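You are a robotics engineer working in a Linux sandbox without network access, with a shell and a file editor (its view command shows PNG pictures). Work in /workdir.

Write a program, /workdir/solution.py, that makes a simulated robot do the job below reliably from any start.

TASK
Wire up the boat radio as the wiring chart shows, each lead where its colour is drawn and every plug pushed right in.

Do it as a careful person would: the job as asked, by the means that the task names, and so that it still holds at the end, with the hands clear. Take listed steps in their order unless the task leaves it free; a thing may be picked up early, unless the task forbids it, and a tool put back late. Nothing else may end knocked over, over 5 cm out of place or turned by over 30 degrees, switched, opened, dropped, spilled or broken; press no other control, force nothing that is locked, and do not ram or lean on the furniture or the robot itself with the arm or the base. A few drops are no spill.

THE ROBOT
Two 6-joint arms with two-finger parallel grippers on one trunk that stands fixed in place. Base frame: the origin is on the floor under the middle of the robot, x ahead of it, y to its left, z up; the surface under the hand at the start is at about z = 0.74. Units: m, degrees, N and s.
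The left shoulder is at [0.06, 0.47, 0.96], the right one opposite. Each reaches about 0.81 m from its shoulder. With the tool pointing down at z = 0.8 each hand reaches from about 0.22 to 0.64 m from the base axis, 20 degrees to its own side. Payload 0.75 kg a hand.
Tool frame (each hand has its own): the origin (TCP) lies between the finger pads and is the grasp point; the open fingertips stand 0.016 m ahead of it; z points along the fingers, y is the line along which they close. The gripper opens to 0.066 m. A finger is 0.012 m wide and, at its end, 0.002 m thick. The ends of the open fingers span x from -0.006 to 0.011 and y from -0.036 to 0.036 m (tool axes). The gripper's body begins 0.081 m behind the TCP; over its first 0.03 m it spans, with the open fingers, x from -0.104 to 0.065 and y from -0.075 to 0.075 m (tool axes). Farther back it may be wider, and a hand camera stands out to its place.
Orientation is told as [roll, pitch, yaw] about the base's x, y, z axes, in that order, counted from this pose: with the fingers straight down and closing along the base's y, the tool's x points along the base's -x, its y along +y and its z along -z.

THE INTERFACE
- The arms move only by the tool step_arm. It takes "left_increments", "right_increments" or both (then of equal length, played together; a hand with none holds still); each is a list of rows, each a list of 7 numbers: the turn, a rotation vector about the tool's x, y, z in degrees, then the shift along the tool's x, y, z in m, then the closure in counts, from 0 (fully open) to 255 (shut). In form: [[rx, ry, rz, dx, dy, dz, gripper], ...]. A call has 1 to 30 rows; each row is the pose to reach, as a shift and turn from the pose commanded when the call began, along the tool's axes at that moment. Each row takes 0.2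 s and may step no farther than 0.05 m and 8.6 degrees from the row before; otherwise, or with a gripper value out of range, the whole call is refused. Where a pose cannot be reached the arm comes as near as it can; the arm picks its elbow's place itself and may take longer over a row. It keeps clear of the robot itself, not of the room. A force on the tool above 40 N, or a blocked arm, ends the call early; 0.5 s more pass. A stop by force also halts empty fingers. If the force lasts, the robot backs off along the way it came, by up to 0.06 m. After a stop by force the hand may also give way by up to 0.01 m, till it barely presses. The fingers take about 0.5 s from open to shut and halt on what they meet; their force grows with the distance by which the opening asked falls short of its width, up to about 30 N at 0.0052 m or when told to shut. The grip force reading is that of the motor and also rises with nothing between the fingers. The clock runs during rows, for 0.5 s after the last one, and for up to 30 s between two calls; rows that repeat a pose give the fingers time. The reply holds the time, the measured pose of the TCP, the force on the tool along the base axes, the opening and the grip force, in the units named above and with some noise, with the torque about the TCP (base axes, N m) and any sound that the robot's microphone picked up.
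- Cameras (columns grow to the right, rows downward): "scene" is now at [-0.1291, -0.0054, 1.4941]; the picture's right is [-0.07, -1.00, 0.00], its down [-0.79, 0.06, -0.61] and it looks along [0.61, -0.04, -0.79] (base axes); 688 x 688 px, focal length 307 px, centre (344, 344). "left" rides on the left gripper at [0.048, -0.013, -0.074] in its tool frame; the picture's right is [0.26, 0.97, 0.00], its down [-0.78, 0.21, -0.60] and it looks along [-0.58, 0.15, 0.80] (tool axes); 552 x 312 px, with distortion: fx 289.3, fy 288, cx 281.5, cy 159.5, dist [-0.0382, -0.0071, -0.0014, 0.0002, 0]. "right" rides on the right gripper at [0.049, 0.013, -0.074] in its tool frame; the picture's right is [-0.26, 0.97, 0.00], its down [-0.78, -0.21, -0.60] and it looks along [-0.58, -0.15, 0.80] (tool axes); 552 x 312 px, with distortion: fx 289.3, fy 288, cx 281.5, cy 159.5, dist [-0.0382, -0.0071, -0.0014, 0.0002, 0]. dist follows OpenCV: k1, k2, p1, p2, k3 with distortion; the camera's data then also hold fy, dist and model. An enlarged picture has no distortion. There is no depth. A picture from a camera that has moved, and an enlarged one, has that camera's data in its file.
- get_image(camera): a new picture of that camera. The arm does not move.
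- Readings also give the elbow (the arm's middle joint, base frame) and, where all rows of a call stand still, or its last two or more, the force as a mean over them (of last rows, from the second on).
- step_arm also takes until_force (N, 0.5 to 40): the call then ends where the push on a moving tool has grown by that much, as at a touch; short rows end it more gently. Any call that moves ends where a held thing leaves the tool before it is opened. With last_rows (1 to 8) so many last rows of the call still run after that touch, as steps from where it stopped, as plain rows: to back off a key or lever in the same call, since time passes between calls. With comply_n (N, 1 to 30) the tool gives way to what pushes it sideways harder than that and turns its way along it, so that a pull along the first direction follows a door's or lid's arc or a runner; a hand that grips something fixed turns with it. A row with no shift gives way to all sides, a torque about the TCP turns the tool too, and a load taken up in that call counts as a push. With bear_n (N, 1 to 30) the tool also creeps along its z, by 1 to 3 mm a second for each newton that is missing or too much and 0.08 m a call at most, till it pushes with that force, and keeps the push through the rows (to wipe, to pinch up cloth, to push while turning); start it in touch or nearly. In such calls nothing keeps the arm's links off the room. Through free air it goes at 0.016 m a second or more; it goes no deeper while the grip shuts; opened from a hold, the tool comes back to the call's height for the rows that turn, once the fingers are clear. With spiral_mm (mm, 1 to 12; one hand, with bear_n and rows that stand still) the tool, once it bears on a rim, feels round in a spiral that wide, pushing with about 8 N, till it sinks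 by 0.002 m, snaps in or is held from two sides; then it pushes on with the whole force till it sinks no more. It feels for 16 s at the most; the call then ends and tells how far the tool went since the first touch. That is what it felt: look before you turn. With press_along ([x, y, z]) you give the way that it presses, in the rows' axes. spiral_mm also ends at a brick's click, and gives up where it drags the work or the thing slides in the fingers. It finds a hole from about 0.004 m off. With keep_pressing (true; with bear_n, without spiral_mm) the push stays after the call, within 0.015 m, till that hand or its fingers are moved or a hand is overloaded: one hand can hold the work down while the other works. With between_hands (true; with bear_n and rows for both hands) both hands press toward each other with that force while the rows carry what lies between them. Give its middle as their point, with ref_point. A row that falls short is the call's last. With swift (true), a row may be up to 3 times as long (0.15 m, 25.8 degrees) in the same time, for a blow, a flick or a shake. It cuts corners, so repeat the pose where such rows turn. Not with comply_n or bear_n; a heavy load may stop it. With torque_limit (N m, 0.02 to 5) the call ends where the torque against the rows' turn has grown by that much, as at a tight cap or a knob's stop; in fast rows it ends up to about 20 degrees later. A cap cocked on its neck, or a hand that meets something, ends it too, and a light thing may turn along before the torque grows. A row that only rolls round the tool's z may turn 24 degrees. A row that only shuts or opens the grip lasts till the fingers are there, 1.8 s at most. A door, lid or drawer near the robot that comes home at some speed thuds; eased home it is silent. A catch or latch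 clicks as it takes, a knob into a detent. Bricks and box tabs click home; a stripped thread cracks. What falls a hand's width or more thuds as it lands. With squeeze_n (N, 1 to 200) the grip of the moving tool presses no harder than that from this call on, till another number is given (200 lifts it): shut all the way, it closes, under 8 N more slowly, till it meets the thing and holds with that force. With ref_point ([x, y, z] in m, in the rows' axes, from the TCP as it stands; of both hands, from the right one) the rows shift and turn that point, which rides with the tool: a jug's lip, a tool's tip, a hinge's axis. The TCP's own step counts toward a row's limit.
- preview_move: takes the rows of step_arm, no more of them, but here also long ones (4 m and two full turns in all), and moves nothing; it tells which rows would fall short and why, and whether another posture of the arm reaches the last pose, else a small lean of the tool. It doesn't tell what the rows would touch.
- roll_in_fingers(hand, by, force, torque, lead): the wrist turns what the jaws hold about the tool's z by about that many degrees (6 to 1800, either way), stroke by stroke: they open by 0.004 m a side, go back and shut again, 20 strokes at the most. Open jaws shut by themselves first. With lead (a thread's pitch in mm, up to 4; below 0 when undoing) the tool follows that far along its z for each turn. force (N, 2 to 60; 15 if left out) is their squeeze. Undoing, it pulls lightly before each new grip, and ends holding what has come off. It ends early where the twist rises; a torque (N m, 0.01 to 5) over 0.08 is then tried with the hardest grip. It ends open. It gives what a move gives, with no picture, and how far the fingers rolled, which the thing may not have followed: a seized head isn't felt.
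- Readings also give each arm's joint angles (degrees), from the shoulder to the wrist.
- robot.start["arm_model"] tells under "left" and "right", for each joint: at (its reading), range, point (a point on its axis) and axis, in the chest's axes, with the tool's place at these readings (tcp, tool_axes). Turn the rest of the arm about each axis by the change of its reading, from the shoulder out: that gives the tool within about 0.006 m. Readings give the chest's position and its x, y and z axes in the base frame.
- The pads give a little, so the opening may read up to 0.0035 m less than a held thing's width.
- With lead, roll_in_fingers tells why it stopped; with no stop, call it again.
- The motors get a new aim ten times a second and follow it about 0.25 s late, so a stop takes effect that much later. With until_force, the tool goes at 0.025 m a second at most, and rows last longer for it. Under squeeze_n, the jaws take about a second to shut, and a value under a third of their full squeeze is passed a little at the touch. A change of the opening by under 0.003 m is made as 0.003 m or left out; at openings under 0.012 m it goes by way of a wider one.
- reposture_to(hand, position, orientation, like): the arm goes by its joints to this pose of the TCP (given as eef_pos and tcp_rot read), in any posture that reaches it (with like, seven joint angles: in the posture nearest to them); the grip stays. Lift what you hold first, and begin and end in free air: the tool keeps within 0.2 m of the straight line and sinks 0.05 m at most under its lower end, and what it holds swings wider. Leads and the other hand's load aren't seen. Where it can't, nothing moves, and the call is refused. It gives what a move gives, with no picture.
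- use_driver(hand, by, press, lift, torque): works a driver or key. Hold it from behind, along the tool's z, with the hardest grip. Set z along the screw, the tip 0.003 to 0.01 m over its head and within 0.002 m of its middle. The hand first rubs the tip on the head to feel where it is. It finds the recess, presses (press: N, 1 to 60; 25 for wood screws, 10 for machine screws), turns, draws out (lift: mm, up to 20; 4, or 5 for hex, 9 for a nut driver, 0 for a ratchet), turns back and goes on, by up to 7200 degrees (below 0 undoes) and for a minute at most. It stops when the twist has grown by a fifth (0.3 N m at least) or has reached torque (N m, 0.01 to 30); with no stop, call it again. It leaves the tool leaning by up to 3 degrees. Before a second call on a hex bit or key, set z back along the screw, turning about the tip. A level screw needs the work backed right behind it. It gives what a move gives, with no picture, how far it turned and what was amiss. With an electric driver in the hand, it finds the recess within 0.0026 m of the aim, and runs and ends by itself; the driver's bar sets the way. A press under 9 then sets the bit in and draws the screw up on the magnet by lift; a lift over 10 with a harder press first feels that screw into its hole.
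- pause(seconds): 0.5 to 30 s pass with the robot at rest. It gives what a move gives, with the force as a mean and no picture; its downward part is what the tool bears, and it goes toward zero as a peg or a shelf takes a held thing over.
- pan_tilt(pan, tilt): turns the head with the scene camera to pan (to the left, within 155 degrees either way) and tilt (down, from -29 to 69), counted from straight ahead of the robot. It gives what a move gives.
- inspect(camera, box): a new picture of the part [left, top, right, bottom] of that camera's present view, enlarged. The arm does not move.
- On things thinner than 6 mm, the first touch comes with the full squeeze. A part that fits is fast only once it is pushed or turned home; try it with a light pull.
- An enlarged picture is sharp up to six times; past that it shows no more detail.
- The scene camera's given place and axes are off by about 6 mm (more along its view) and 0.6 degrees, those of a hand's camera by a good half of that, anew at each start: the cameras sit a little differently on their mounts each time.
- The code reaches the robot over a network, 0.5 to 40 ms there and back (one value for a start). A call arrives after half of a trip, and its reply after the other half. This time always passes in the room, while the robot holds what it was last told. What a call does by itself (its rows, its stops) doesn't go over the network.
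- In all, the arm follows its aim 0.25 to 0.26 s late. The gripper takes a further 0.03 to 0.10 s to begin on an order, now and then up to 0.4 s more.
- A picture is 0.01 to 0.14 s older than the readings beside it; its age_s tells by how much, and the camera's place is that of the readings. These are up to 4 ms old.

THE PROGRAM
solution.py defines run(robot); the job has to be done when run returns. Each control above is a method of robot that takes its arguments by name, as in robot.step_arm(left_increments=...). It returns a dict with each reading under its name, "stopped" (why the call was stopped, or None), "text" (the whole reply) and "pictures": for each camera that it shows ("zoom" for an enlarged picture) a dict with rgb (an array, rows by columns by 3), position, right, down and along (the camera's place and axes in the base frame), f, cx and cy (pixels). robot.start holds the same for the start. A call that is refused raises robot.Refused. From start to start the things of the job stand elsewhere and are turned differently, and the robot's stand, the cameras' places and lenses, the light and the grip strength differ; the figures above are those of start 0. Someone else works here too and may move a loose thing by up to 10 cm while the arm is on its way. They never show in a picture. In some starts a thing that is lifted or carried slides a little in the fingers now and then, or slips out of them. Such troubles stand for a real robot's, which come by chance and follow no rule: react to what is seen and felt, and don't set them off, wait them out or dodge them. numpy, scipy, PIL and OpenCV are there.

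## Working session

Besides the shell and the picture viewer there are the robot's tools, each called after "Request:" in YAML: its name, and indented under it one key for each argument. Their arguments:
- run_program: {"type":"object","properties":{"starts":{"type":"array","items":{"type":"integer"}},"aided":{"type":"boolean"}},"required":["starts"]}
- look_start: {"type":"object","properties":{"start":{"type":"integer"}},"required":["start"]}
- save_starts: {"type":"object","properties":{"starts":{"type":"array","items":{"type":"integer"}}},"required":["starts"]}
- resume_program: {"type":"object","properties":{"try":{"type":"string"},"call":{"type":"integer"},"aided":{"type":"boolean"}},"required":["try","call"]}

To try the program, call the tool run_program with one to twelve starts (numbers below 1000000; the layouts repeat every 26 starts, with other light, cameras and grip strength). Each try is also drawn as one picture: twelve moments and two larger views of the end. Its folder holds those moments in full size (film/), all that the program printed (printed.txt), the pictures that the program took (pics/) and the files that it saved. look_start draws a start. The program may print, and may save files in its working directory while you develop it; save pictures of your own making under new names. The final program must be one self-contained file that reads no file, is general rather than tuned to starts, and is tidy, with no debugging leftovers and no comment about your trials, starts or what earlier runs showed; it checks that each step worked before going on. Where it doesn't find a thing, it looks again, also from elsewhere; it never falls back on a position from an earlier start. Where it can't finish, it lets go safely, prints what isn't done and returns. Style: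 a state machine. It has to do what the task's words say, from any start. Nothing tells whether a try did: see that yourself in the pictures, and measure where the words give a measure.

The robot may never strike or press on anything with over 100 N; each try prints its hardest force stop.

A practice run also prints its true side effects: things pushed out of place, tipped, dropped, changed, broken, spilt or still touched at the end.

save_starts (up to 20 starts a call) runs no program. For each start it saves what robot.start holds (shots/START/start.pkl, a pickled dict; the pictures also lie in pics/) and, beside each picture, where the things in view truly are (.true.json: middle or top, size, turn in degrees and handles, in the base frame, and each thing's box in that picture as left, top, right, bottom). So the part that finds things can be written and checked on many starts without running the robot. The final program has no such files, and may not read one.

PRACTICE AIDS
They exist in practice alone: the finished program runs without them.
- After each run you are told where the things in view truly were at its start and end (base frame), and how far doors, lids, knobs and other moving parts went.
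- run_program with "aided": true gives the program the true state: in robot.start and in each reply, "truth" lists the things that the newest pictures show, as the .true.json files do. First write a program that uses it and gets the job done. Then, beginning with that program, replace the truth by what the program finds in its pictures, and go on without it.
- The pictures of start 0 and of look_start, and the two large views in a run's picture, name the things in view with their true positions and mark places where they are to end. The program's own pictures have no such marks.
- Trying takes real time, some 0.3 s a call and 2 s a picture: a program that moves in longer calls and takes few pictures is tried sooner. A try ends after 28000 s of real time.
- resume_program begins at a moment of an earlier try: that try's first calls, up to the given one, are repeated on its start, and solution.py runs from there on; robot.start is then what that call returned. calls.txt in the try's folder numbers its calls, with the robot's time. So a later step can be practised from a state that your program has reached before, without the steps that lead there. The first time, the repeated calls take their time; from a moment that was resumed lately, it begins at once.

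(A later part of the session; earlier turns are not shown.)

```bash
cd /workdir && ls && wc -l src/*.py && cat src/c_panel.py
```

```text
blobs
br.sh
br2.sh
dv.py
edit.py
ev.py
exp.py
exp_faults.py
exp_roll.py
exp_stiff.py
fin.sh
lib.py
maps.py
mk.sh
mont.py
mp.py
old
pics
runs
shots
solution.py
src
start0
t1.py
t10.py
t11.py
t12.py
t13.py
t14.py
t15.py
t16.py
t17.py
t18.py
t19.py
t2.py
t20.py
t21.py
t22.py
t23.py
t24.py
t25.py
t26.py
t27.py
t28.py
t29.py
t3.py
t30.py
t31.py
t32.py
t33.py
t34.py
t35.py
t36.py
t37.py
t38.py
t4.py
t5.py
t6.py
t7.py
t8.py
t9.py
unused.py
v
   146 src/a_base.py
   301 src/b_arm.py
   190 src/c_panel.py
   162 src/d_plug.py
   129 src/dev.py
   193 src/e_table.py
    46 src/f_chart.py
   367 src/g_plan.py
   465 src/h_job.py
  1999 total


# ---------------------------------------------------------------- the devices' fronts

def plane_grid(frame, along, up, step):
    """Points of a vertical plane, laid out as the robot sees them: columns run toward its right."""
    ys, zs = np.meshgrid(np.arange(along[1], along[0], -step), np.arange(up[1], up[0], -step))
    return frame.apply(np.stack([np.zeros_like(ys), ys, zs], -1))


def disc(outer, inner=0.0):
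    size = int(np.ceil(outer))
    radius = np.hypot(*np.mgrid[-size:size + 1, -size:size + 1])
    kernel = ((radius <= outer) & (radius >= inner)).astype(np.float32)
    return kernel / kernel.sum()


def peak_offset(scores, x, y):
    """Where a peak lies between the samples."""
    def vertex(a, b, c):
        return 0.5 * (a - c) / min(a - 2 * b + c, -1e-9)
    return np.array([x + vertex(*scores[y, x - 1:x + 2]), y + vertex(*scores[y - 1:y + 2, x])])


def detail(image):
    """Print and rings with shading and colour cast taken out."""
    grey = np.sqrt(cv2.cvtColor(image, cv2.COLOR_RGB2GRAY).astype(np.float32) + 5)
    return cv2.GaussianBlur(grey, (0, 0), 1.5) - cv2.GaussianBlur(grey, (0, 0), 6)


def find_rings(views, frame, depth):
    """Rays of the scene camera to dark holes in even, grey rings, best first."""
    step = 0.00075
    grid = plane_grid(frame, (-0.62, 0.55), (-depth, depth), step)
    image, seen = mosaic(views, grid)
    grey = cv2.cvtColor(image, cv2.COLOR_RGB2GRAY).astype(np.float32)
    band = disc(0.0078 / step, 0.0048 / step)
    ring = cv2.filter2D(grey, -1, band)
    spread = np.sqrt(np.maximum(cv2.filter2D(grey * grey, -1, band) - ring * ring, 0))
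    hole = cv2.filter2D(grey, -1, disc(0.0024 / step))
    inner = cv2.erode(seen.astype(np.uint8), np.ones((25, 25)), borderValue=0)
    score = (ring - hole - 1.5 * spread) / (ring + 20) * inner
    peaks = np.argwhere((score == cv2.dilate(score, np.ones((21, 21)))) & (score > 0.15))
    peaks = sorted(peaks, key=lambda yx: -score[tuple(yx)])[:30]
    contrast = cv2.filter2D(grey, -1, disc(0.0065 / step, 0.0035 / step)) - cv2.filter2D(grey, -1, disc(0.0032 / step))
    points = []
    for y, x in peaks:
        dy, dx = np.unravel_index(contrast[y - 2:y + 3, x - 2:x + 3].argmax(), (5, 5))
        u, v = peak_offset(contrast, x + dx - 2, y + dy - 2)
        points.append(grid[0, 0] - step * (u * frame.R[:, 1] + v * UP))
    return np.array(points).reshape(-1, 3) - views[0].pose.p


def find_socket_row(views, frame, depth):
    """The row's frame (x into the sockets, y to the left) and the sockets' places, left to right."""
    origin = views[0].pose.p
    spots = meet_plane(origin, find_rings(views, frame, depth), SOCKET_Z * UP, UP)
    row = []
    for a, b in itertools.combinations(spots, 2):
        along = (b - a) / np.linalg.norm(b - a)
        if abs(along[1]) > 0.85 and np.linalg.norm(b - a) > 0.2:
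            near = spots[np.abs((spots - a) @ np.cross(UP, along)) < 0.004]
            row = near if len(near) > len(row) else row
    if len(row) < SOCKETS:
        raise Trouble(f"only {len(row)} sockets are in sight")
    row = row[:SOCKETS]
    slope, x = np.polyfit(row[:, 1], row[:, 0], 1)
    return Pose([x, 0, SOCKET_Z], heading(-np.degrees(np.arctan(slope)))), row[np.argsort(-row[:, 1])]


class Panel:
    """The fronts of the devices as the scene camera saw them, used as a calibration target.

    The print on the fronts is found again in the hands' pictures. One fit to all those sightings
    gives the joints' zero errors, the errors of the three cameras and the true place of the row.
    """

    STEP = 0.0005
    PRIOR = np.r_[0.004, 0.004, 0.008, 0.5, 0.5, 0.5, 0.05, 5.0,
                  np.tile(np.r_[0.7, 0.7, 0.9, 2.5, 2.5, 2.5, MOUNT_DOUBT], 2)]

    def __init__(self, views, frame, sockets, arms):
        self.arms, self.eye, self.seen_frame = arms, views[0].given, frame
        along = frame.local(sockets)[:, 1]
        grid = plane_grid(frame, (along.min() - 0.07, along.max() + 0.07), (-0.04, 0.09), self.STEP)
        self.detail = detail(mosaic(views, grid)[0])
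        self.rays, self.socket_rays = self.eye.local(grid), self.eye.local(sockets)
        self.marks = self.choose_marks(frame.local(grid), along)
        self.sightings = []
        self.adopt(np.r_[np.zeros(14), arms["left"].mount_error, np.zeros(6), arms["right"].mount_error])

    def choose_marks(self, local, along):
        """Pixels of the rings and of well-defined bits of print above them."""
        beside = np.abs(local[0, :, 1][:, None] - along)
        level = int(np.abs(local[:, 0, 2]).argmin())
        marks = [(int(u), level, 24, 24) for u in beside.argmin(0)]
        height = local[:, 0, 2][:, None]
        allowed = (beside.min(1) < 0.022) & (height > 0.017) & (height < 0.072)
        corners = cv2.goodFeaturesToTrack(self.detail, 70, 0.06, 26, mask=allowed.astype(np.uint8), blockSize=21)
        return marks + [(int(u), int(v), 20, 14) for u, v in corners[:, 0]]

    def geometry(self, errors):
        frame = Pose(self.seen_frame.p + [errors[6], 0, 0], heading(errors[7]) @ self.seen_frame.R)
        return self.eye.nudged(errors[:6]), frame

    def place(self, rays, errors):
        eye, frame = self.geometry(errors)
        return meet_plane(eye.p, rays @ eye.R.T, frame.p, frame.R[:, 0])

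    def arm_errors(self, errors, side):
        first = 8 if side == "left" else 20
        return errors[first:first + 6], errors[first + 6:first + 12]

    def adopt(self, errors):
        self.errors = errors
        self.frame = self.geometry(errors)[1]
        self.sockets = self.place(self.socket_rays, errors)
        self.grid = self.place(self.rays, errors)
        for side, arm in self.arms.items():
            arm.offset, arm.mount_error = self.arm_errors(errors, side)

    def match(self, view, reach, quality, together=False):
        """Marks found within `reach` of where they should be: their indices and their pixels."""
        reach = int(reach / self.STEP)
        image, seen = view.sample(self.grid)
        seen &= np.linalg.norm(self.grid - view.pose.p, axis=-1) < 0.36
        flat = np.pad(detail(image) * cv2.erode(seen.astype(np.uint8), np.ones((9, 9))), reach + 30)
        scores = {}
        for i, (u, v, w, h) in enumerate(self.marks):
            if seen[v, u]:
                window = flat[v + 30 - h:v + 31 + h + 2 * reach, u + 30 - w:u + 31 + w + 2 * reach]
                scores[i] = cv2.matchTemplate(window, self.detail[v - h:v + h + 1, u - w:u + w + 1],
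                                              cv2.TM_CCOEFF_NORMED)
        if together and scores:
            votes = sum(np.clip(cv2.dilate(s, np.ones((21, 21))) - 0.55, 0, None) ** 2 for s in scores.values())
            y, x = np.unravel_index(cv2.GaussianBlur(votes, (0, 0), 4).argmax(), votes.shape)
            rows, columns = np.indices(votes.shape)
            scores = {i: s * (np.hypot(rows - y, columns - x) < 20) for i, s in scores.items()}
        found, points = [], []
        for i, score in scores.items():
            _, best, _, (x, y) = cv2.minMaxLoc(score)
            if best > quality and 0 < x < 2 * reach and 0 < y < 2 * reach:
                u, v = (self.marks[i][:2] + peak_offset(score, x, y) - reach).astype(np.float32)
                found.append(i)
                points.append([cv2.getRectSubPix(self.grid[..., k].astype(np.float32), (1, 1), (u, v))[0, 0]
                               for k in range(3)])
        return found, view.project(np.array(points).reshape(-1, 3))

    def mark_rays(self, indices):
        return np.array([self.rays[self.marks[i][1], self.marks[i][0]] for i in indices])

    def locate(self, view, reach):
        """Corrects a hand's view by the print that it shows; returns the marks found and their pixels."""
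        start = view.pose
        for step, (search, quality) in enumerate(((reach, 0.68), (0.005, 0.8), (0.003, 0.84))):
            found, pixels = self.match(view, search, quality, together=step == 0 and reach > 0.008)
            if not found:
                view.pose = start
                break
            points = self.place(self.mark_rays(found), self.errors)
            trust = np.repeat([reach / 2, reach * 80], 3)

            def misfit(x):
                return np.r_[(view.project(points, start.nudged(x * trust)) - pixels).ravel(), 0.5 * x]

            fit = least_squares(misfit, np.zeros(6), loss="soft_l1", f_scale=1.0 if step == 0 else 0.5, max_nfev=25)
            view.pose = start.nudged(fit.x * trust)
            good = np.linalg.norm(view.project(points) - pixels, axis=1) < 1.2
            found, pixels = [i for i, ok in zip(found, good) if ok], pixels[good]
        return found, pixels

    def add(self, arm, view, reach):
        """Takes a hand's picture into the calibration; tells whether it showed enough."""
        found, pixels = self.locate(view, reach)
        if len(found) < 4:
            return False
        self.sightings.append((arm, view, self.mark_rays(found), pixels))
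        fit = least_squares(self.misfit, self.errors / self.PRIOR, loss="soft_l1", f_scale=2.0, max_nfev=12)
        self.adopt(fit.x * self.PRIOR)
        return True

    def misses(self, errors):
        return [view.project(self.place(rays, errors), arm.camera_at(view.reading, *self.arm_errors(errors, arm.side)))
                - pixels for arm, view, rays, pixels in self.sightings]

    def misfit(self, scaled):
        errors = scaled * self.PRIOR
        heights = (self.place(self.socket_rays, errors)[:, 2] - SOCKET_Z) / 0.0005
        fingers = [arm.finger_misses(self.arm_errors(errors, side)[1]) / 0.003 for side, arm in self.arms.items()]
        return np.concatenate([miss.ravel() / 1.2 for miss in self.misses(errors)] + fingers + [heights, scaled])
```

```bash
cd /workdir && cat src/h_job.py
```

```text
# ---------------------------------------------------------------- the job

JAW_GAP = 0.030
CARRY_Z = TABLE_Z + 0.085
HELD_WIDTHS = (0.0115, 0.0178)
ROLLED_WIDTH = 0.0215   # a plug that has rolled in its socket is held across its edges
PUSHES = (10, 16, 22, 24, 26, 28, 28, 28)
LARGEST_CORRECTION = 0.002
GAP_NOISE, SEATED_GAP, LARGEST_GAP = 0.0005, 0.0004, 0.0015
SWING_ROWS = 6          # one swing of a hanging lead; easing over this long does not set it swinging
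MOST_MOVES, MOST_TROUBLES = 50, 80
FAILED_FITS = (ArithmeticError, LookupError, ValueError, cv2.error)     # what a fit to a poor picture may raise
HOLD_DOUBTS = ((0.0012, [0.0015, 0.0003, 0.0015, 0.7, 3, 0.7]), (0.005, [0.002, 0.0003, 0.002, 1, 6, 1]),
               (0.014, [0.006, 0.0003, 0.006, 1, 15, 1]))
SEARCH = 0.003 * np.array([(0, 0), (0, 1), (0, -1), (1, 0), (-1, 0), (1, 1), (-1, 1), (1, -1), (-1, -1),
                           (0, 2), (0, -2)])
CALIBRATION = {        # beside which socket, how far before and above it; the hand's yaw, pitch and roll
    "left": [(1.5, 0.15, 0.09, 0, 18, 0), (0.3, 0.12, 0.06, 0, 30, 25), (1.5, 0.10, 0.05, -15, 22, 0),
             (2.3, 0.09, 0.04, 22, 30, 0), (3.3, 0.10, 0.04, 0, 30, -20), (4.0, 0.17, 0.05, 0, 30, 0)],
    "right": [(7.3, 0.15, 0.09, 0, 18, 0), (8.6, 0.12, 0.06, 0, 25, 25), (7.6, 0.10, 0.05, 0, 30, -25),
              (6.3, 0.09, 0.04, -22, 30, 0), (4.5, 0.10, 0.04, 0, 30, 20), (3.5, 0.17, 0.05, 0, 30, 0)]}


class Job:
    """The state machine: each state does one step, checks it and returns the next state."""

    def __init__(self, robot):
        self.robot = robot
        self.arms = {side: Arm(robot, side) for side in SIDES}
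        self.wide = self.wiring = self.panel = self.planner = self.table = None
        self.move = self.hold = self.target = self.failed = None
        self.attempts, self.gaps_before_push, self.gaps_after_push = Counter(), {}, {}

    def run(self):
        state = self.clear_view
        while state is not None:
            try:
                state = state()
            except (Trouble, self.robot.Refused, *FAILED_FITS) as trouble:
                print(f"{state.__name__}: {trouble}")
                self.failed = state.__name__
                self.attempts["troubles"] += 1
                state = self.recover if self.attempts["troubles"] <= MOST_TROUBLES else self.report

    # ------------------------------------------------ helpers

    def picture(self, box=None):
        """A picture from the scene camera, or an enlarged part of its view."""
        if box is None:
            view = View(self.robot.get_image(camera="scene")["pictures"]["scene"])
        else:
            view = View(self.robot.inspect(camera="scene", box=[int(side) for side in box])["pictures"]["zoom"])
        if self.panel is not None:
            view.pose = self.panel.geometry(self.panel.errors)[0] @ self.panel.eye.inverse() @ view.given
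        return view

    def enlarged(self, xs, ys, z, count):
        """A row of enlarged pictures that together show a level rectangle of the room."""
        corners = self.wide.project([[x, y, z] for x in xs for y in ys])
        low, high = corners.min(0), corners.max(0)
        side = max((high[0] - low[0]) / count + 8, high[1] - low[1], 116)
        top = (low[1] + high[1] - side) / 2
        lefts = np.linspace(low[0], high[0] - side, count)
        return [self.picture([left, top, left + side, top + side]) for left in lefts]

    def gate(self, arm, tool):
        """A pose above this one from which the hand can swing freely."""
        raised = tool.shifted(max(0.0, CARRY_Z - tool.p[2]) * UP)
        backed = raised.shifted(-max(0.0, self.panel.frame.local(tool.p)[0] + 0.09) * self.panel.frame.R[:, 0])
        gates = (backed, raised, tool.shifted(0.03 * UP))
        return next((pose for pose in gates if arm.awkwardness(arm.posture(pose)) < 3), tool)

    def travel(self, arm, goal):
        """Goes up, across and down."""
        for pose in (self.gate(arm, arm.tool), self.gate(arm, goal)):
            if np.linalg.norm(pose.p - arm.tool.p) > 0.015 and np.linalg.norm(pose.p - goal.p) > 0.015:
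                arm.move(pose)
        arm.move(goal)

    def park(self, arm):
        rest = Pose([0.33, 0.42 * arm.sign, 1.02], DOWN)
        if np.linalg.norm(rest.p - arm.tool.p) > 0.03:
            (arm.move if self.panel is None else lambda pose: self.travel(arm, pose))(rest)

    def is_holding(self, arm):
        widest = ROLLED_WIDTH if self.move.in_socket else HELD_WIDTHS[1]
        return arm.closure == 255 and HELD_WIDTHS[0] < arm.width < widest

    def sight(self):
        """Finds the plug that is to be taken in the hand's picture; it may lie on a cord or sit in its socket."""
        move, view = self.move, self.move.arm.look()
        if move.in_socket:
            plug, share = fit_plug(view, move.colour, move.plug, [0.001, 0.002, 0.001, 8, 1, 1.5], 0.005)
            return Pose(plug.p, move.plug.R) if share > 0.4 else move.plug
        plug, share = fit_plug(view, move.colour, move.plug, [0.004, 0.004, 0.0003, 0.5, 1, 8], 0.009)
        plug = Pose([*plug.p[:2], PLUG_Z], heading(yaw_of(plug.R)))
        if share < 0.75:
            ray = move.plug.p - self.table.eye
            for rise in (0.003, 0.007):
                guess = move.plug.shifted(ray * rise / ray[2])
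                raised, better = fit_plug(view, move.colour, guess, [0.002, 0.002, 0.002, 10, 10, 8], 0.008)
                if better > share + 0.1 and raised.p[2] > PLUG_Z + 0.001:
                    plug, share = raised, better
        if share < 0.4:
            raise Trouble(f"the {move.colour} plug is not where it was")
        return plug

    def check_grip(self):
        arm = self.move.arm
        if not self.is_holding(arm):
            raise Trouble(f"the {self.move.colour} plug is not in the fingers (they are {arm.width:.4f} m apart)")

    def check_hold(self, view):
        """Finds how the plug sits in the fingers, first near where it sat; tells whether the picture shows it."""
        self.check_grip()
        guess, best = view.tool @ self.hold, 0.0
        shown = not_hidden(self.hold, view.tool.local(view.pose.p))
        for reach, doubt in HOLD_DOUBTS:
            plug, share = fit_plug(view, self.move.colour, guess, doubt, reach, shown)
            if share > max(best + 0.05, 0.6):
                self.hold, best = view.tool.inverse() @ plug, share
            if best > 0.92:
                break
        return best > 0

    def aim_at_socket(self):
        """Sets the pose that the plug is to have in its socket, if the way it is held lets it go in."""
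        move = self.move
        strain, roll = self.planner.way_in(move.arm, move.socket, self.hold.inverse())
        slid = move.grip @ self.hold
        if np.isinf(strain) or abs(slid.p[0]) > 0.008 or slid.p[2] < -0.006 or abs(slid.R[2, 0]) > 0.35:
            raise Trouble(f"the {move.colour} plug sits badly in the fingers")
        self.target = self.planner.seat(move.socket).rolled(roll)

    def laying_grip(self):
        """The tool's pose on the plug for laying it down: as it was meant to be, but higher if the plug hangs lower."""
        slid = self.move.grip @ self.hold
        sunk = -PLUG_HALF[2] - slid.apply(BODY)[:, 2].min()
        return self.move.grip.shifted([-slid.p[0], 0, max(sunk, 0.0)])

    def depth(self):
        """How far the pin is in its socket."""
        return PIN_LENGTH + self.target.local((self.move.arm.tool @ self.hold).p)[0]

    def is_at_socket(self, depth):
        """Whether the plug is in line with its socket with the pin at least this deep."""
        if self.target is None:
            return False
        return self.depth() > depth and np.linalg.norm(self.target.local((self.move.arm.tool @ self.hold).p)[1:]) < 0.02

    def tool_at(self, depth, twist=0.0):
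        return self.target.ahead(depth - PIN_LENGTH).rolled(twist) @ self.hold.inverse()

    def shove(self, depth, forces, rows, twist=0.0):
        """Pushes along the pin, twisting it to and fro so that it cannot wedge; tells whether the arm balked."""
        arm, start = self.move.arm, self.depth()
        parts = np.r_[np.linspace(0, 1, rows + 1)[1:], 1, 1]
        poses = [self.tool_at(start + (depth - start) * part, twist * np.sin(2 * np.pi * part)) for part in parts]
        reply = arm.press(poses, np.outer(np.interp(parts, (0, 0.4), forces), self.target.R[:, 0]))
        self.check_grip()
        return bool(reply["stopped"])

    def bear_on(self, beyond):
        """Pushes harder, step by step, until the plug goes no farther or the fingers slide so far beyond its seat.

        Returns the number of steps that it took.
        """
        arm = self.move.arm
        lever = abs(arm.forward(arm.q, True)[1][:3, 0] @ self.target.R[:, 0])
        pushes = np.minimum(PUSHES, arm.WAIST_TORQUE / max(lever, 0.1))
        for steps, forces in enumerate(zip(pushes, pushes[1:]), 1):
            before = self.depth()
            balked = self.shove(before + 0.002, forces, 8, twist=7)
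            stalled = steps > 1 and self.depth() > 0.008 and self.depth() - before < 0.0006
            if balked or stalled or self.depth() > PIN_LENGTH + beyond:
                break
        return steps

    # ------------------------------------------------ getting ready

    def clear_view(self):
        """Finds each hand's fingers against the table, then takes the arms out of the scene camera's way."""
        for arm in self.arms.values():
            views = [View(self.robot.start["pictures"][arm.side])]
            arm.ask_jaws(OPEN_WIDTH)
            for x, y in ((0.27, 0.27), (0.22, 0.32), (0.30, 0.36)):
                arm.move(Pose([x, y * arm.sign, 0.98], DOWN))
                views.append(arm.look())
                if arm.find_fingers(views):
                    break
            self.park(arm)
        return self.read_chart

    def read_chart(self):
        for pan, tilt in ((0, 45), (0, 30), (10, 36), (-10, 36)):
            self.robot.pan_tilt(pan=pan, tilt=tilt)
            middle = self.picture().project([0.8, 0, TABLE_Z + 0.24])
            for half, shift in ((110, 0), (105, 45), (105, -45), (80, 0), (80, 55), (80, -55), (170, 0)):
                self.wiring = read_chart(self.picture([*(middle + [shift, 0] - half), *(middle + [shift, 0] + half)]))
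                if self.wiring:
                    print("the chart shows, from left to right:", ", ".join(self.wiring))
                    return self.find_sockets
        print("the wiring chart cannot be read")
        return self.report

    def find_sockets(self):
        self.panel = None
        self.attempts["sockets"] += 1
        if self.attempts["sockets"] > 4:
            print("the sockets are not found")
            return self.report
        self.robot.pan_tilt(pan=(0, 0, 4, -4)[self.attempts["sockets"] - 1], tilt=49 - 4 * self.attempts["sockets"])
        self.wide = self.picture()
        views = self.enlarged((0.44, 0.64), (-0.56, 0.45), SOCKET_Z + 0.02, 4)
        frame = find_socket_row(views, Pose([0.53, 0, SOCKET_Z], np.eye(3)), 0.12)[0]
        self.panel = Panel(views, *find_socket_row(views, frame, 0.025), self.arms)
        return self.calibrate

    def calibrate(self):
        for side, arm in self.arms.items():
            used = 0
            for socket, before, above, *angles in CALIBRATION[side]:
                y = np.interp(socket, range(SOCKETS), self.panel.frame.local(self.panel.sockets)[:, 1])
                arm.move(self.panel.frame @ Pose([-before, y, above], hand_axes(*angles)))
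                used += self.panel.add(arm, arm.look(), 0.015 if used else 0.035)
            self.park(arm)
            if used < 3:
                raise Trouble(f"the {side} camera does not find the devices")
        self.planner = Planner(self.arms, self.panel, self.wiring)
        return self.survey

    # ------------------------------------------------ one move

    def survey(self):
        self.move = self.hold = self.target = None
        for arm in self.arms.values():
            self.park(arm)
        x = self.panel.frame.p[0]
        views = self.enlarged((x - 0.30, x + 0.03), self.panel.sockets[[-1, 0], 1] + [-0.13, 0.2], PLUG_Z, 3)
        seats = {k: self.planner.seat(k) for k in range(SOCKETS)}
        self.table = Table(views, self.panel, self.wiring, seats, self.gaps_before_push)
        self.gaps_after_push = {**self.table.gaps, **self.gaps_after_push}
        self.attempts["moves"] += 1
        if self.attempts["moves"] > MOST_MOVES:
            return self.report
        lost = [colour for colour, count in self.table.unseen().items() if count == 2 or colour in self.table.begun]
        return self.look_closer if lost or self.attempts["last looks"] else self.choose

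    def look_closer(self):
        """Looks for plugs that the scene camera has missed with the hands' cameras."""
        for arm, y in itertools.product(self.arms.values(), (0.38, 0.13)):
            if self.table.unseen():
                arm.ask_jaws(OPEN_WIDTH)
                arm.move(Pose([self.panel.frame.p[0] - 0.28, y * arm.sign, TABLE_Z + 0.3], DOWN))
                self.table.add_plugs(Table([arm.look([40, 0, 512, 220])], self.panel, self.wiring, {}))
                self.park(arm)
        return self.choose

    def choose(self):
        """A plug that stands well out is pushed in at once, one that is in doubt when all else is done.

        In doubt is one that looks a little out and still moved at its last push, or that has come out since.
        """
        gaps = {k: gap for k, gap in self.table.gaps.items() if self.attempts["reseat", k] < 5}
        urgent = [k for k in gaps if gaps[k] > LARGEST_GAP]
        doubtful = [k for k in gaps if SEATED_GAP < gaps[k] < self.gaps_before_push.get(k, np.inf) - GAP_NOISE
                    or gaps[k] > self.gaps_after_push[k] + GAP_NOISE]
        self.move = None if urgent else self.planner.choose(self.table)
        for k in urgent or doubtful:
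            if self.move is None:
                self.attempts["reseat", k] += 1
                self.move = self.planner.reseat(k, gaps[k])
        if self.move is not None:
            return self.take_cord if self.move.by_cord else self.take
        self.attempts["last looks"] += 1
        return self.survey if len(self.table.gaps) < SOCKETS and self.attempts["last looks"] < 3 else self.report

    def take(self):
        move, arm = self.move, self.move.arm
        arm.ask_jaws(JAW_GAP)
        self.travel(arm, hover_over(move.plug @ move.grip))
        plug = self.sight()
        level = Pose(plug.p, heading(yaw_of(plug.R)))
        landing = level.ahead(move.landing) @ move.grip
        arm.move(landing.shifted(0.022 * UP), within=0.0015)
        arm.move(landing, speed=0.01)
        if move.landing:
            arm.move(level @ move.grip, speed=0.008)
        if arm.tool.p[2] - landing.p[2] > 0.008:
            raise Trouble(f"something keeps the fingers from getting round the {move.colour} plug")
        arm.set_jaws(0)
        pitch = turn([0, -np.degrees(np.arcsin(plug.R[2, 0])), 0])
        self.hold = Pose(arm.tool.local(plug.p) * [1, 0, 1], move.grip.R.T @ pitch)
        self.check_hold(arm.look())
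        if move.in_socket:
            self.target = Pose((arm.tool @ self.hold).p, move.plug.R).ahead(max(self.table.gaps[move.socket], 0.0))
            return self.push_home
        if move.socket is not None:
            self.aim_at_socket()
        return self.draw_out

    def take_cord(self):
        move, arm = self.move, self.move.arm
        self.planner.relays[move.colour] += 1
        arm.ask_jaws(JAW_GAP)
        self.travel(arm, (move.plug @ move.grip).shifted(0.022 * UP))
        arm.move(move.plug.shifted(-0.001 * UP) @ move.grip, speed=0.008, within=0.0015)
        arm.set_jaws(0)
        if not 0.001 < arm.width < HELD_WIDTHS[1]:
            raise Trouble(f"the {move.colour} cord is not in the fingers")
        self.hold = move.grip.inverse()
        return self.lay_down

    def draw_out(self):
        """Slides the plug forward from under a cord that lies across its neck."""
        move = self.move
        for reach in (0.06, 0.045, 0.03) if self.table.is_pinned(move.colour, move.plug) else ():
            plug = move.plug.ahead(reach, 0, 0.012)
            has_room = self.panel.frame.local(plug.apply([PIN_TIP, 0, 0]))[0] < -0.008
            if has_room and self.planner.strain(move.arm, plug @ move.grip) < 3:
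                move.arm.move(plug @ move.grip, speed=0.012)
                break
        return self.hoist if move.tail is not None else self.lay_down if move.socket is None else self.line_up

    def hoist(self):
        """Lifts the lead clear of the others, lets its hanging plug down on a free place and pays out the cord."""
        move, arm = self.move, self.move.arm
        over_tail = self.planner.way_up(arm, move.tail)[1]
        arm.move(self.gate(arm, arm.tool))
        for pose in (self.planner.hoist_pose(self.table, move), over_tail, over_tail.shifted(-0.06 * UP)):
            arm.move(pose, speed=0.028, easing=SWING_ROWS)
            self.check_grip()
        goal = move.spot or self.planner.seat(move.socket).ahead(-STAND_OFF)
        halfway = Pose([*(0.4 * move.tail + 0.6 * goal.p)[:2], TABLE_Z + 0.29], hand_axes(yaw_of(goal.R) / 2, 45))
        if self.planner.strain(arm, halfway) < 3:
            arm.move(halfway)
        return self.lay_down if move.socket is None else self.line_up

    def lay_down(self):
        arm = self.move.arm
        self.planner.relays[self.move.colour] += not self.move.by_cord
        self.planner.laid.append(self.move)
        place = self.move.spot.shifted(0.001 * UP) @ self.laying_grip()
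        self.travel(arm, place.shifted(0.02 * UP))
        arm.move(place, speed=0.01)
        return self.let_go

    def line_up(self):
        """Brings the plug down before its socket and corrects the aim by the print that the hand's camera sees."""
        arm = self.move.arm
        self.travel(arm, self.tool_at(PIN_LENGTH - STAND_OFF).shifted(APPROACH_RISE * UP))
        if not self.check_hold(arm.look()):
            raise Trouble(f"it is not clear how the {self.move.colour} plug sits in the fingers")
        self.aim_at_socket()
        arm.move(self.tool_at(-0.028).shifted(APPROACH_RISE * UP))
        arm.move(self.tool_at(-0.028), speed=0.015)
        view = arm.look()
        self.check_hold(view)
        reckoned = view.pose
        if self.panel.locate(view, 0.008)[0]:
            shift = (reckoned @ view.pose.inverse()).apply(self.target.p) - self.target.p
            self.target = self.target.shifted(shift / max(1.0, np.linalg.norm(shift) / LARGEST_CORRECTION))
        return self.enter

    def enter(self):
        arm, middle = self.move.arm, self.target
        for offset in SEARCH:
            self.target = middle.ahead(0, *offset)
            arm.move(self.tool_at(-0.012), speed=0.01)
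            arm.move(self.tool_at(-0.004), speed=0.004, within=0.0008)
            self.shove(0.003, (0, 0), 4)
            self.shove(0.006, (0, 10), 5, twist=4)
            if self.depth() > 0.0033:
                return self.push_home
        raise Trouble(f"the pin does not find socket {self.move.socket + 1}")

    def push_home(self):
        """Pushes the plug in, then again with a fresh grip, which frees it if it has wedged; a stiff one more often."""
        arm, socket = self.move.arm, self.move.socket
        self.gaps_before_push[socket] = self.table.gaps.get(socket, np.inf)
        self.gaps_after_push.pop(socket, None)
        is_stiff = self.bear_on(0.0012 if self.move.in_socket else 0.0028) > 4
        for _ in range(3 if is_stiff else 1):
            if self.depth() < 0.006:
                break
            arm.set_jaws(JAW_GAP - 0.006)
            arm.move(self.tool_at(PIN_LENGTH - 0.001), speed=0.003, within=0.0015)
            arm.set_jaws(0)
            self.check_grip()
            self.target = Pose((arm.tool @ self.hold).p, self.target.R).ahead(0.001)
            self.bear_on(0.0012)
        return self.let_go

    def let_go(self):
        arm = self.move.arm
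        arm.set_jaws(JAW_GAP)
        ways_out = (arm.tool.ahead(0, 0, -0.04), arm.tool.shifted(0.03 * UP))
        arm.move(next((pose for pose in ways_out if arm.posture(pose) is not None), arm.tool), speed=0.02)
        return self.survey

    # ------------------------------------------------ trouble and the end

    def recover(self):
        """Empties the hand after a step that failed, so that the table can be looked at afresh."""
        if self.planner is None:
            return self.find_sockets if self.wiring else self.clear_view
        move = self.move
        if move is None:
            return self.survey
        if not any(move is old for old in self.planner.failures):
            self.planner.failures.append(move)
        if self.hold is None or move.arm.closure < 255 or move.arm.width < 0.002 or move.in_socket:
            return self.let_go
        if self.failed == "take":
            return self.put_back if self.is_holding(move.arm) and move.colour in self.table.begun else self.let_go
        if self.failed in ("take_cord", "draw_out", "lower", "let_go") or self.is_at_socket(0.006):
            return self.let_go
        if self.failed == "hoist":
            move.spot = move.plug
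            return self.lay_down
        return self.lower if self.failed in ("put_back", "lay_down") else self.put_back

    def put_back(self):
        """Draws the plug off its socket and finds a place on the table for it."""
        move, arm = self.move, self.move.arm
        if self.is_at_socket(-0.02):
            arm.move(self.tool_at(-0.03), speed=0.01)
        move.spot = move.plug
        places = self.planner.places(self.table, move.colour)
        for _, spot in self.planner.spots(self.table, move.colour, move.plug, places):
            strain, laid = self.planner.way_down(arm, spot, self.laying_grip())
            if strain < 2:
                move.spot = laid
                break
        return self.lay_down

    def lower(self):
        """Sets the plug down where it is, or as near the table as the arm gets."""
        arm = self.move.arm
        for height in np.arange(TABLE_Z + 0.025, arm.tool.p[2], 0.02):
            pose = Pose([*arm.tool.p[:2], height], self.move.plug.R @ self.move.grip.R)
            if self.planner.is_clear(pose) and arm.posture(pose) is not None:
                arm.move(pose, speed=0.015)
                break
        return self.let_go

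    def report(self):
        for arm in self.arms.values():
            with suppress(Trouble, self.robot.Refused):
                if arm.closure == 255:
                    arm.set_jaws(JAW_GAP)
                self.park(arm)
        if self.table is None:
            print("not done: no lead is plugged in")
            return None
        missing = [f"{self.wiring[k]} in socket {k + 1}" for k in range(SOCKETS)
                   if self.table.gaps.get(k, np.inf) > LARGEST_GAP]
        print("not done: " + ", ".join(missing) if missing else "done: all ten plugs are right in")
        return None


def run(robot):
    Job(robot).run()
```

```bash
cd /workdir && ls runs/041_start23 runs/041_start23/pics && cat runs/041_start23/printed.txt && cat runs/041_start23/calls.txt | cut -c1-200 && cat t33.py mk.sh fin.sh
```

```text
runs/041_start23:
calls.txt
film
film.png
pics
printed.txt
solution.py

runs/041_start23/pics:
000_left.json
000_left.png
000_right.json
000_right.png
000_scene.json
000_scene.png
002_left.json
002_left.png
006_right.json
006_right.png
009_scene.json
009_scene.png
010_zoom.json
010_zoom.png
012_scene.json
012_scene.png
013_zoom.json
013_zoom.png
014_zoom.json
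014_zoom.png
015_zoom.json
015_zoom.png
016_zoom.json
016_zoom.png
018_left.json
018_left.png
021_left.json
021_left.png
023_left.json
023_left.png
026_left.json
026_left.png
028_left.json
028_left.png
030_left.json
030_left.png
034_right.json
034_right.png
037_right.json
037_right.png
039_right.json
039_right.png
042_right.json
042_right.png
044_right.json
044_right.png
046_scene.json
046_scene.png
047_zoom.json
047_zoom.png
048_zoom.json
048_zoom.png
049_zoom.json
049_zoom.png
050_zoom.json
050_zoom.png
052_scene.json
052_scene.png
053_zoom.json
053_zoom.png
054_zoom.json
054_zoom.png
055_zoom.json
055_zoom.png
056_zoom.json
056_zoom.png
058_scene.json
058_scene.png
059_zoom.json
059_zoom.png
060_zoom.json
060_zoom.png
061_zoom.json
061_zoom.png
062_zoom.json
062_zoom.png
the chart shows, from left to right: yellow, yellow, red, red, green, white, blue, green, white, blue
calibrate: the right arm cannot reach [0.345 0.104 0.83 ]
find_sockets: only 5 sockets are in sight
find_sockets: only 7 sockets are in sight
find_sockets: only 7 sockets are in sight
the sockets are not found
not done: no lead is plugged in
1 1.9 s step_arm
2 1.9 s get_image
3 4.1 s step_arm
4 6.4 s step_arm
5 6.4 s get_image
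6 8.6 s step_arm
7 9.7 s pan_tilt
8 9.7 s get_image
9 9.7 s inspect
10 11.3 s pan_tilt
11 11.3 s get_image
12 11.3 s inspect
13 11.3 s inspect
14 11.3 s inspect
15 11.4 s inspect
16 14.4 s step_arm
17 14.4 s get_image
18 16.8 s step_arm
19 16.8 s get_image
20 19.2 s step_arm
21 19.2 s get_image
22 22.0 s step_arm
23 22.0 s get_image
24 24.5 s step_arm
25 24.5 s get_image
26 26.8 s step_arm
27 26.8 s get_image
28 30.4 s step_arm
29 33.4 s step_arm
30 33.4 s get_image
31 37.2 s step_arm
32 37.2 s get_image
33 42.1 s step_arm
34 42.1 s get_image
35 44.8 s step_arm
36 44.8 s get_image
37 47.3 s step_arm
38 47.4 s get_image
39 48.9 s pan_tilt
40 48.9 s get_image
41 48.9 s inspect
42 49.0 s inspect
43 49.0 s inspect
44 49.0 s inspect
45 50.4 s pan_tilt
46 50.5 s get_image
47 50.5 s inspect
48 50.5 s inspect
49 50.5 s inspect
50 50.5 s inspect
51 52.0 s pan_tilt
52 52.0 s get_image
53 52.0 s inspect
54 52.0 s inspect
55 52.1 s inspect
56 52.1 s inspect
57 56.7 s step_arm
import sys,glob,json; sys.path.insert(0,'.')
from lib import *
import lib
def pic(path):
    d=json.load(open(path+'.json')); d['rgb']=cv2.imread(path+'.png')[...,::-1]; return d
ck=sorted(glob.glob('runs/036_start2767/ck_*.pkl'),key=lambda s:int(s.split('_')[-1][:-4]))[-1]
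job=load(ck); P=job.panel
for n in (473,509,532,578,618,647):
    views=[]
    for k in range(3):
        v=View(pic(f'runs/035_start2767/pics/{n+k}_zoom')); v.pose=P.geometry(P.errors)[0]@P.eye.inverse()@v.given; views.append(v)
    T=Table(views,P,job.wiring,{k:job.planner.seat(k) for k in range(10)})
    print(n,{k:round(g*1000,2) for k,g in T.gaps.items()})
for n in ('623_left','629_left'): print(pic('runs/035_start2767/pics/'+n)['position'])
#!/bin/bash
cd /workdir; cat src/[a-c]_*.py $(ls src/[d-z]_*.py 2>/dev/null) > lib.py; cat src/dev.py >> lib.py; cat lib.py ${1:-exp.py} > solution.py; python3 -c "import ast;ast.parse(open('solution.py').read())"
#!/bin/bash
cd /workdir; cat src/[a-h]_*.py > solution.py; python3 -c "import solution"; wc solution.py
```

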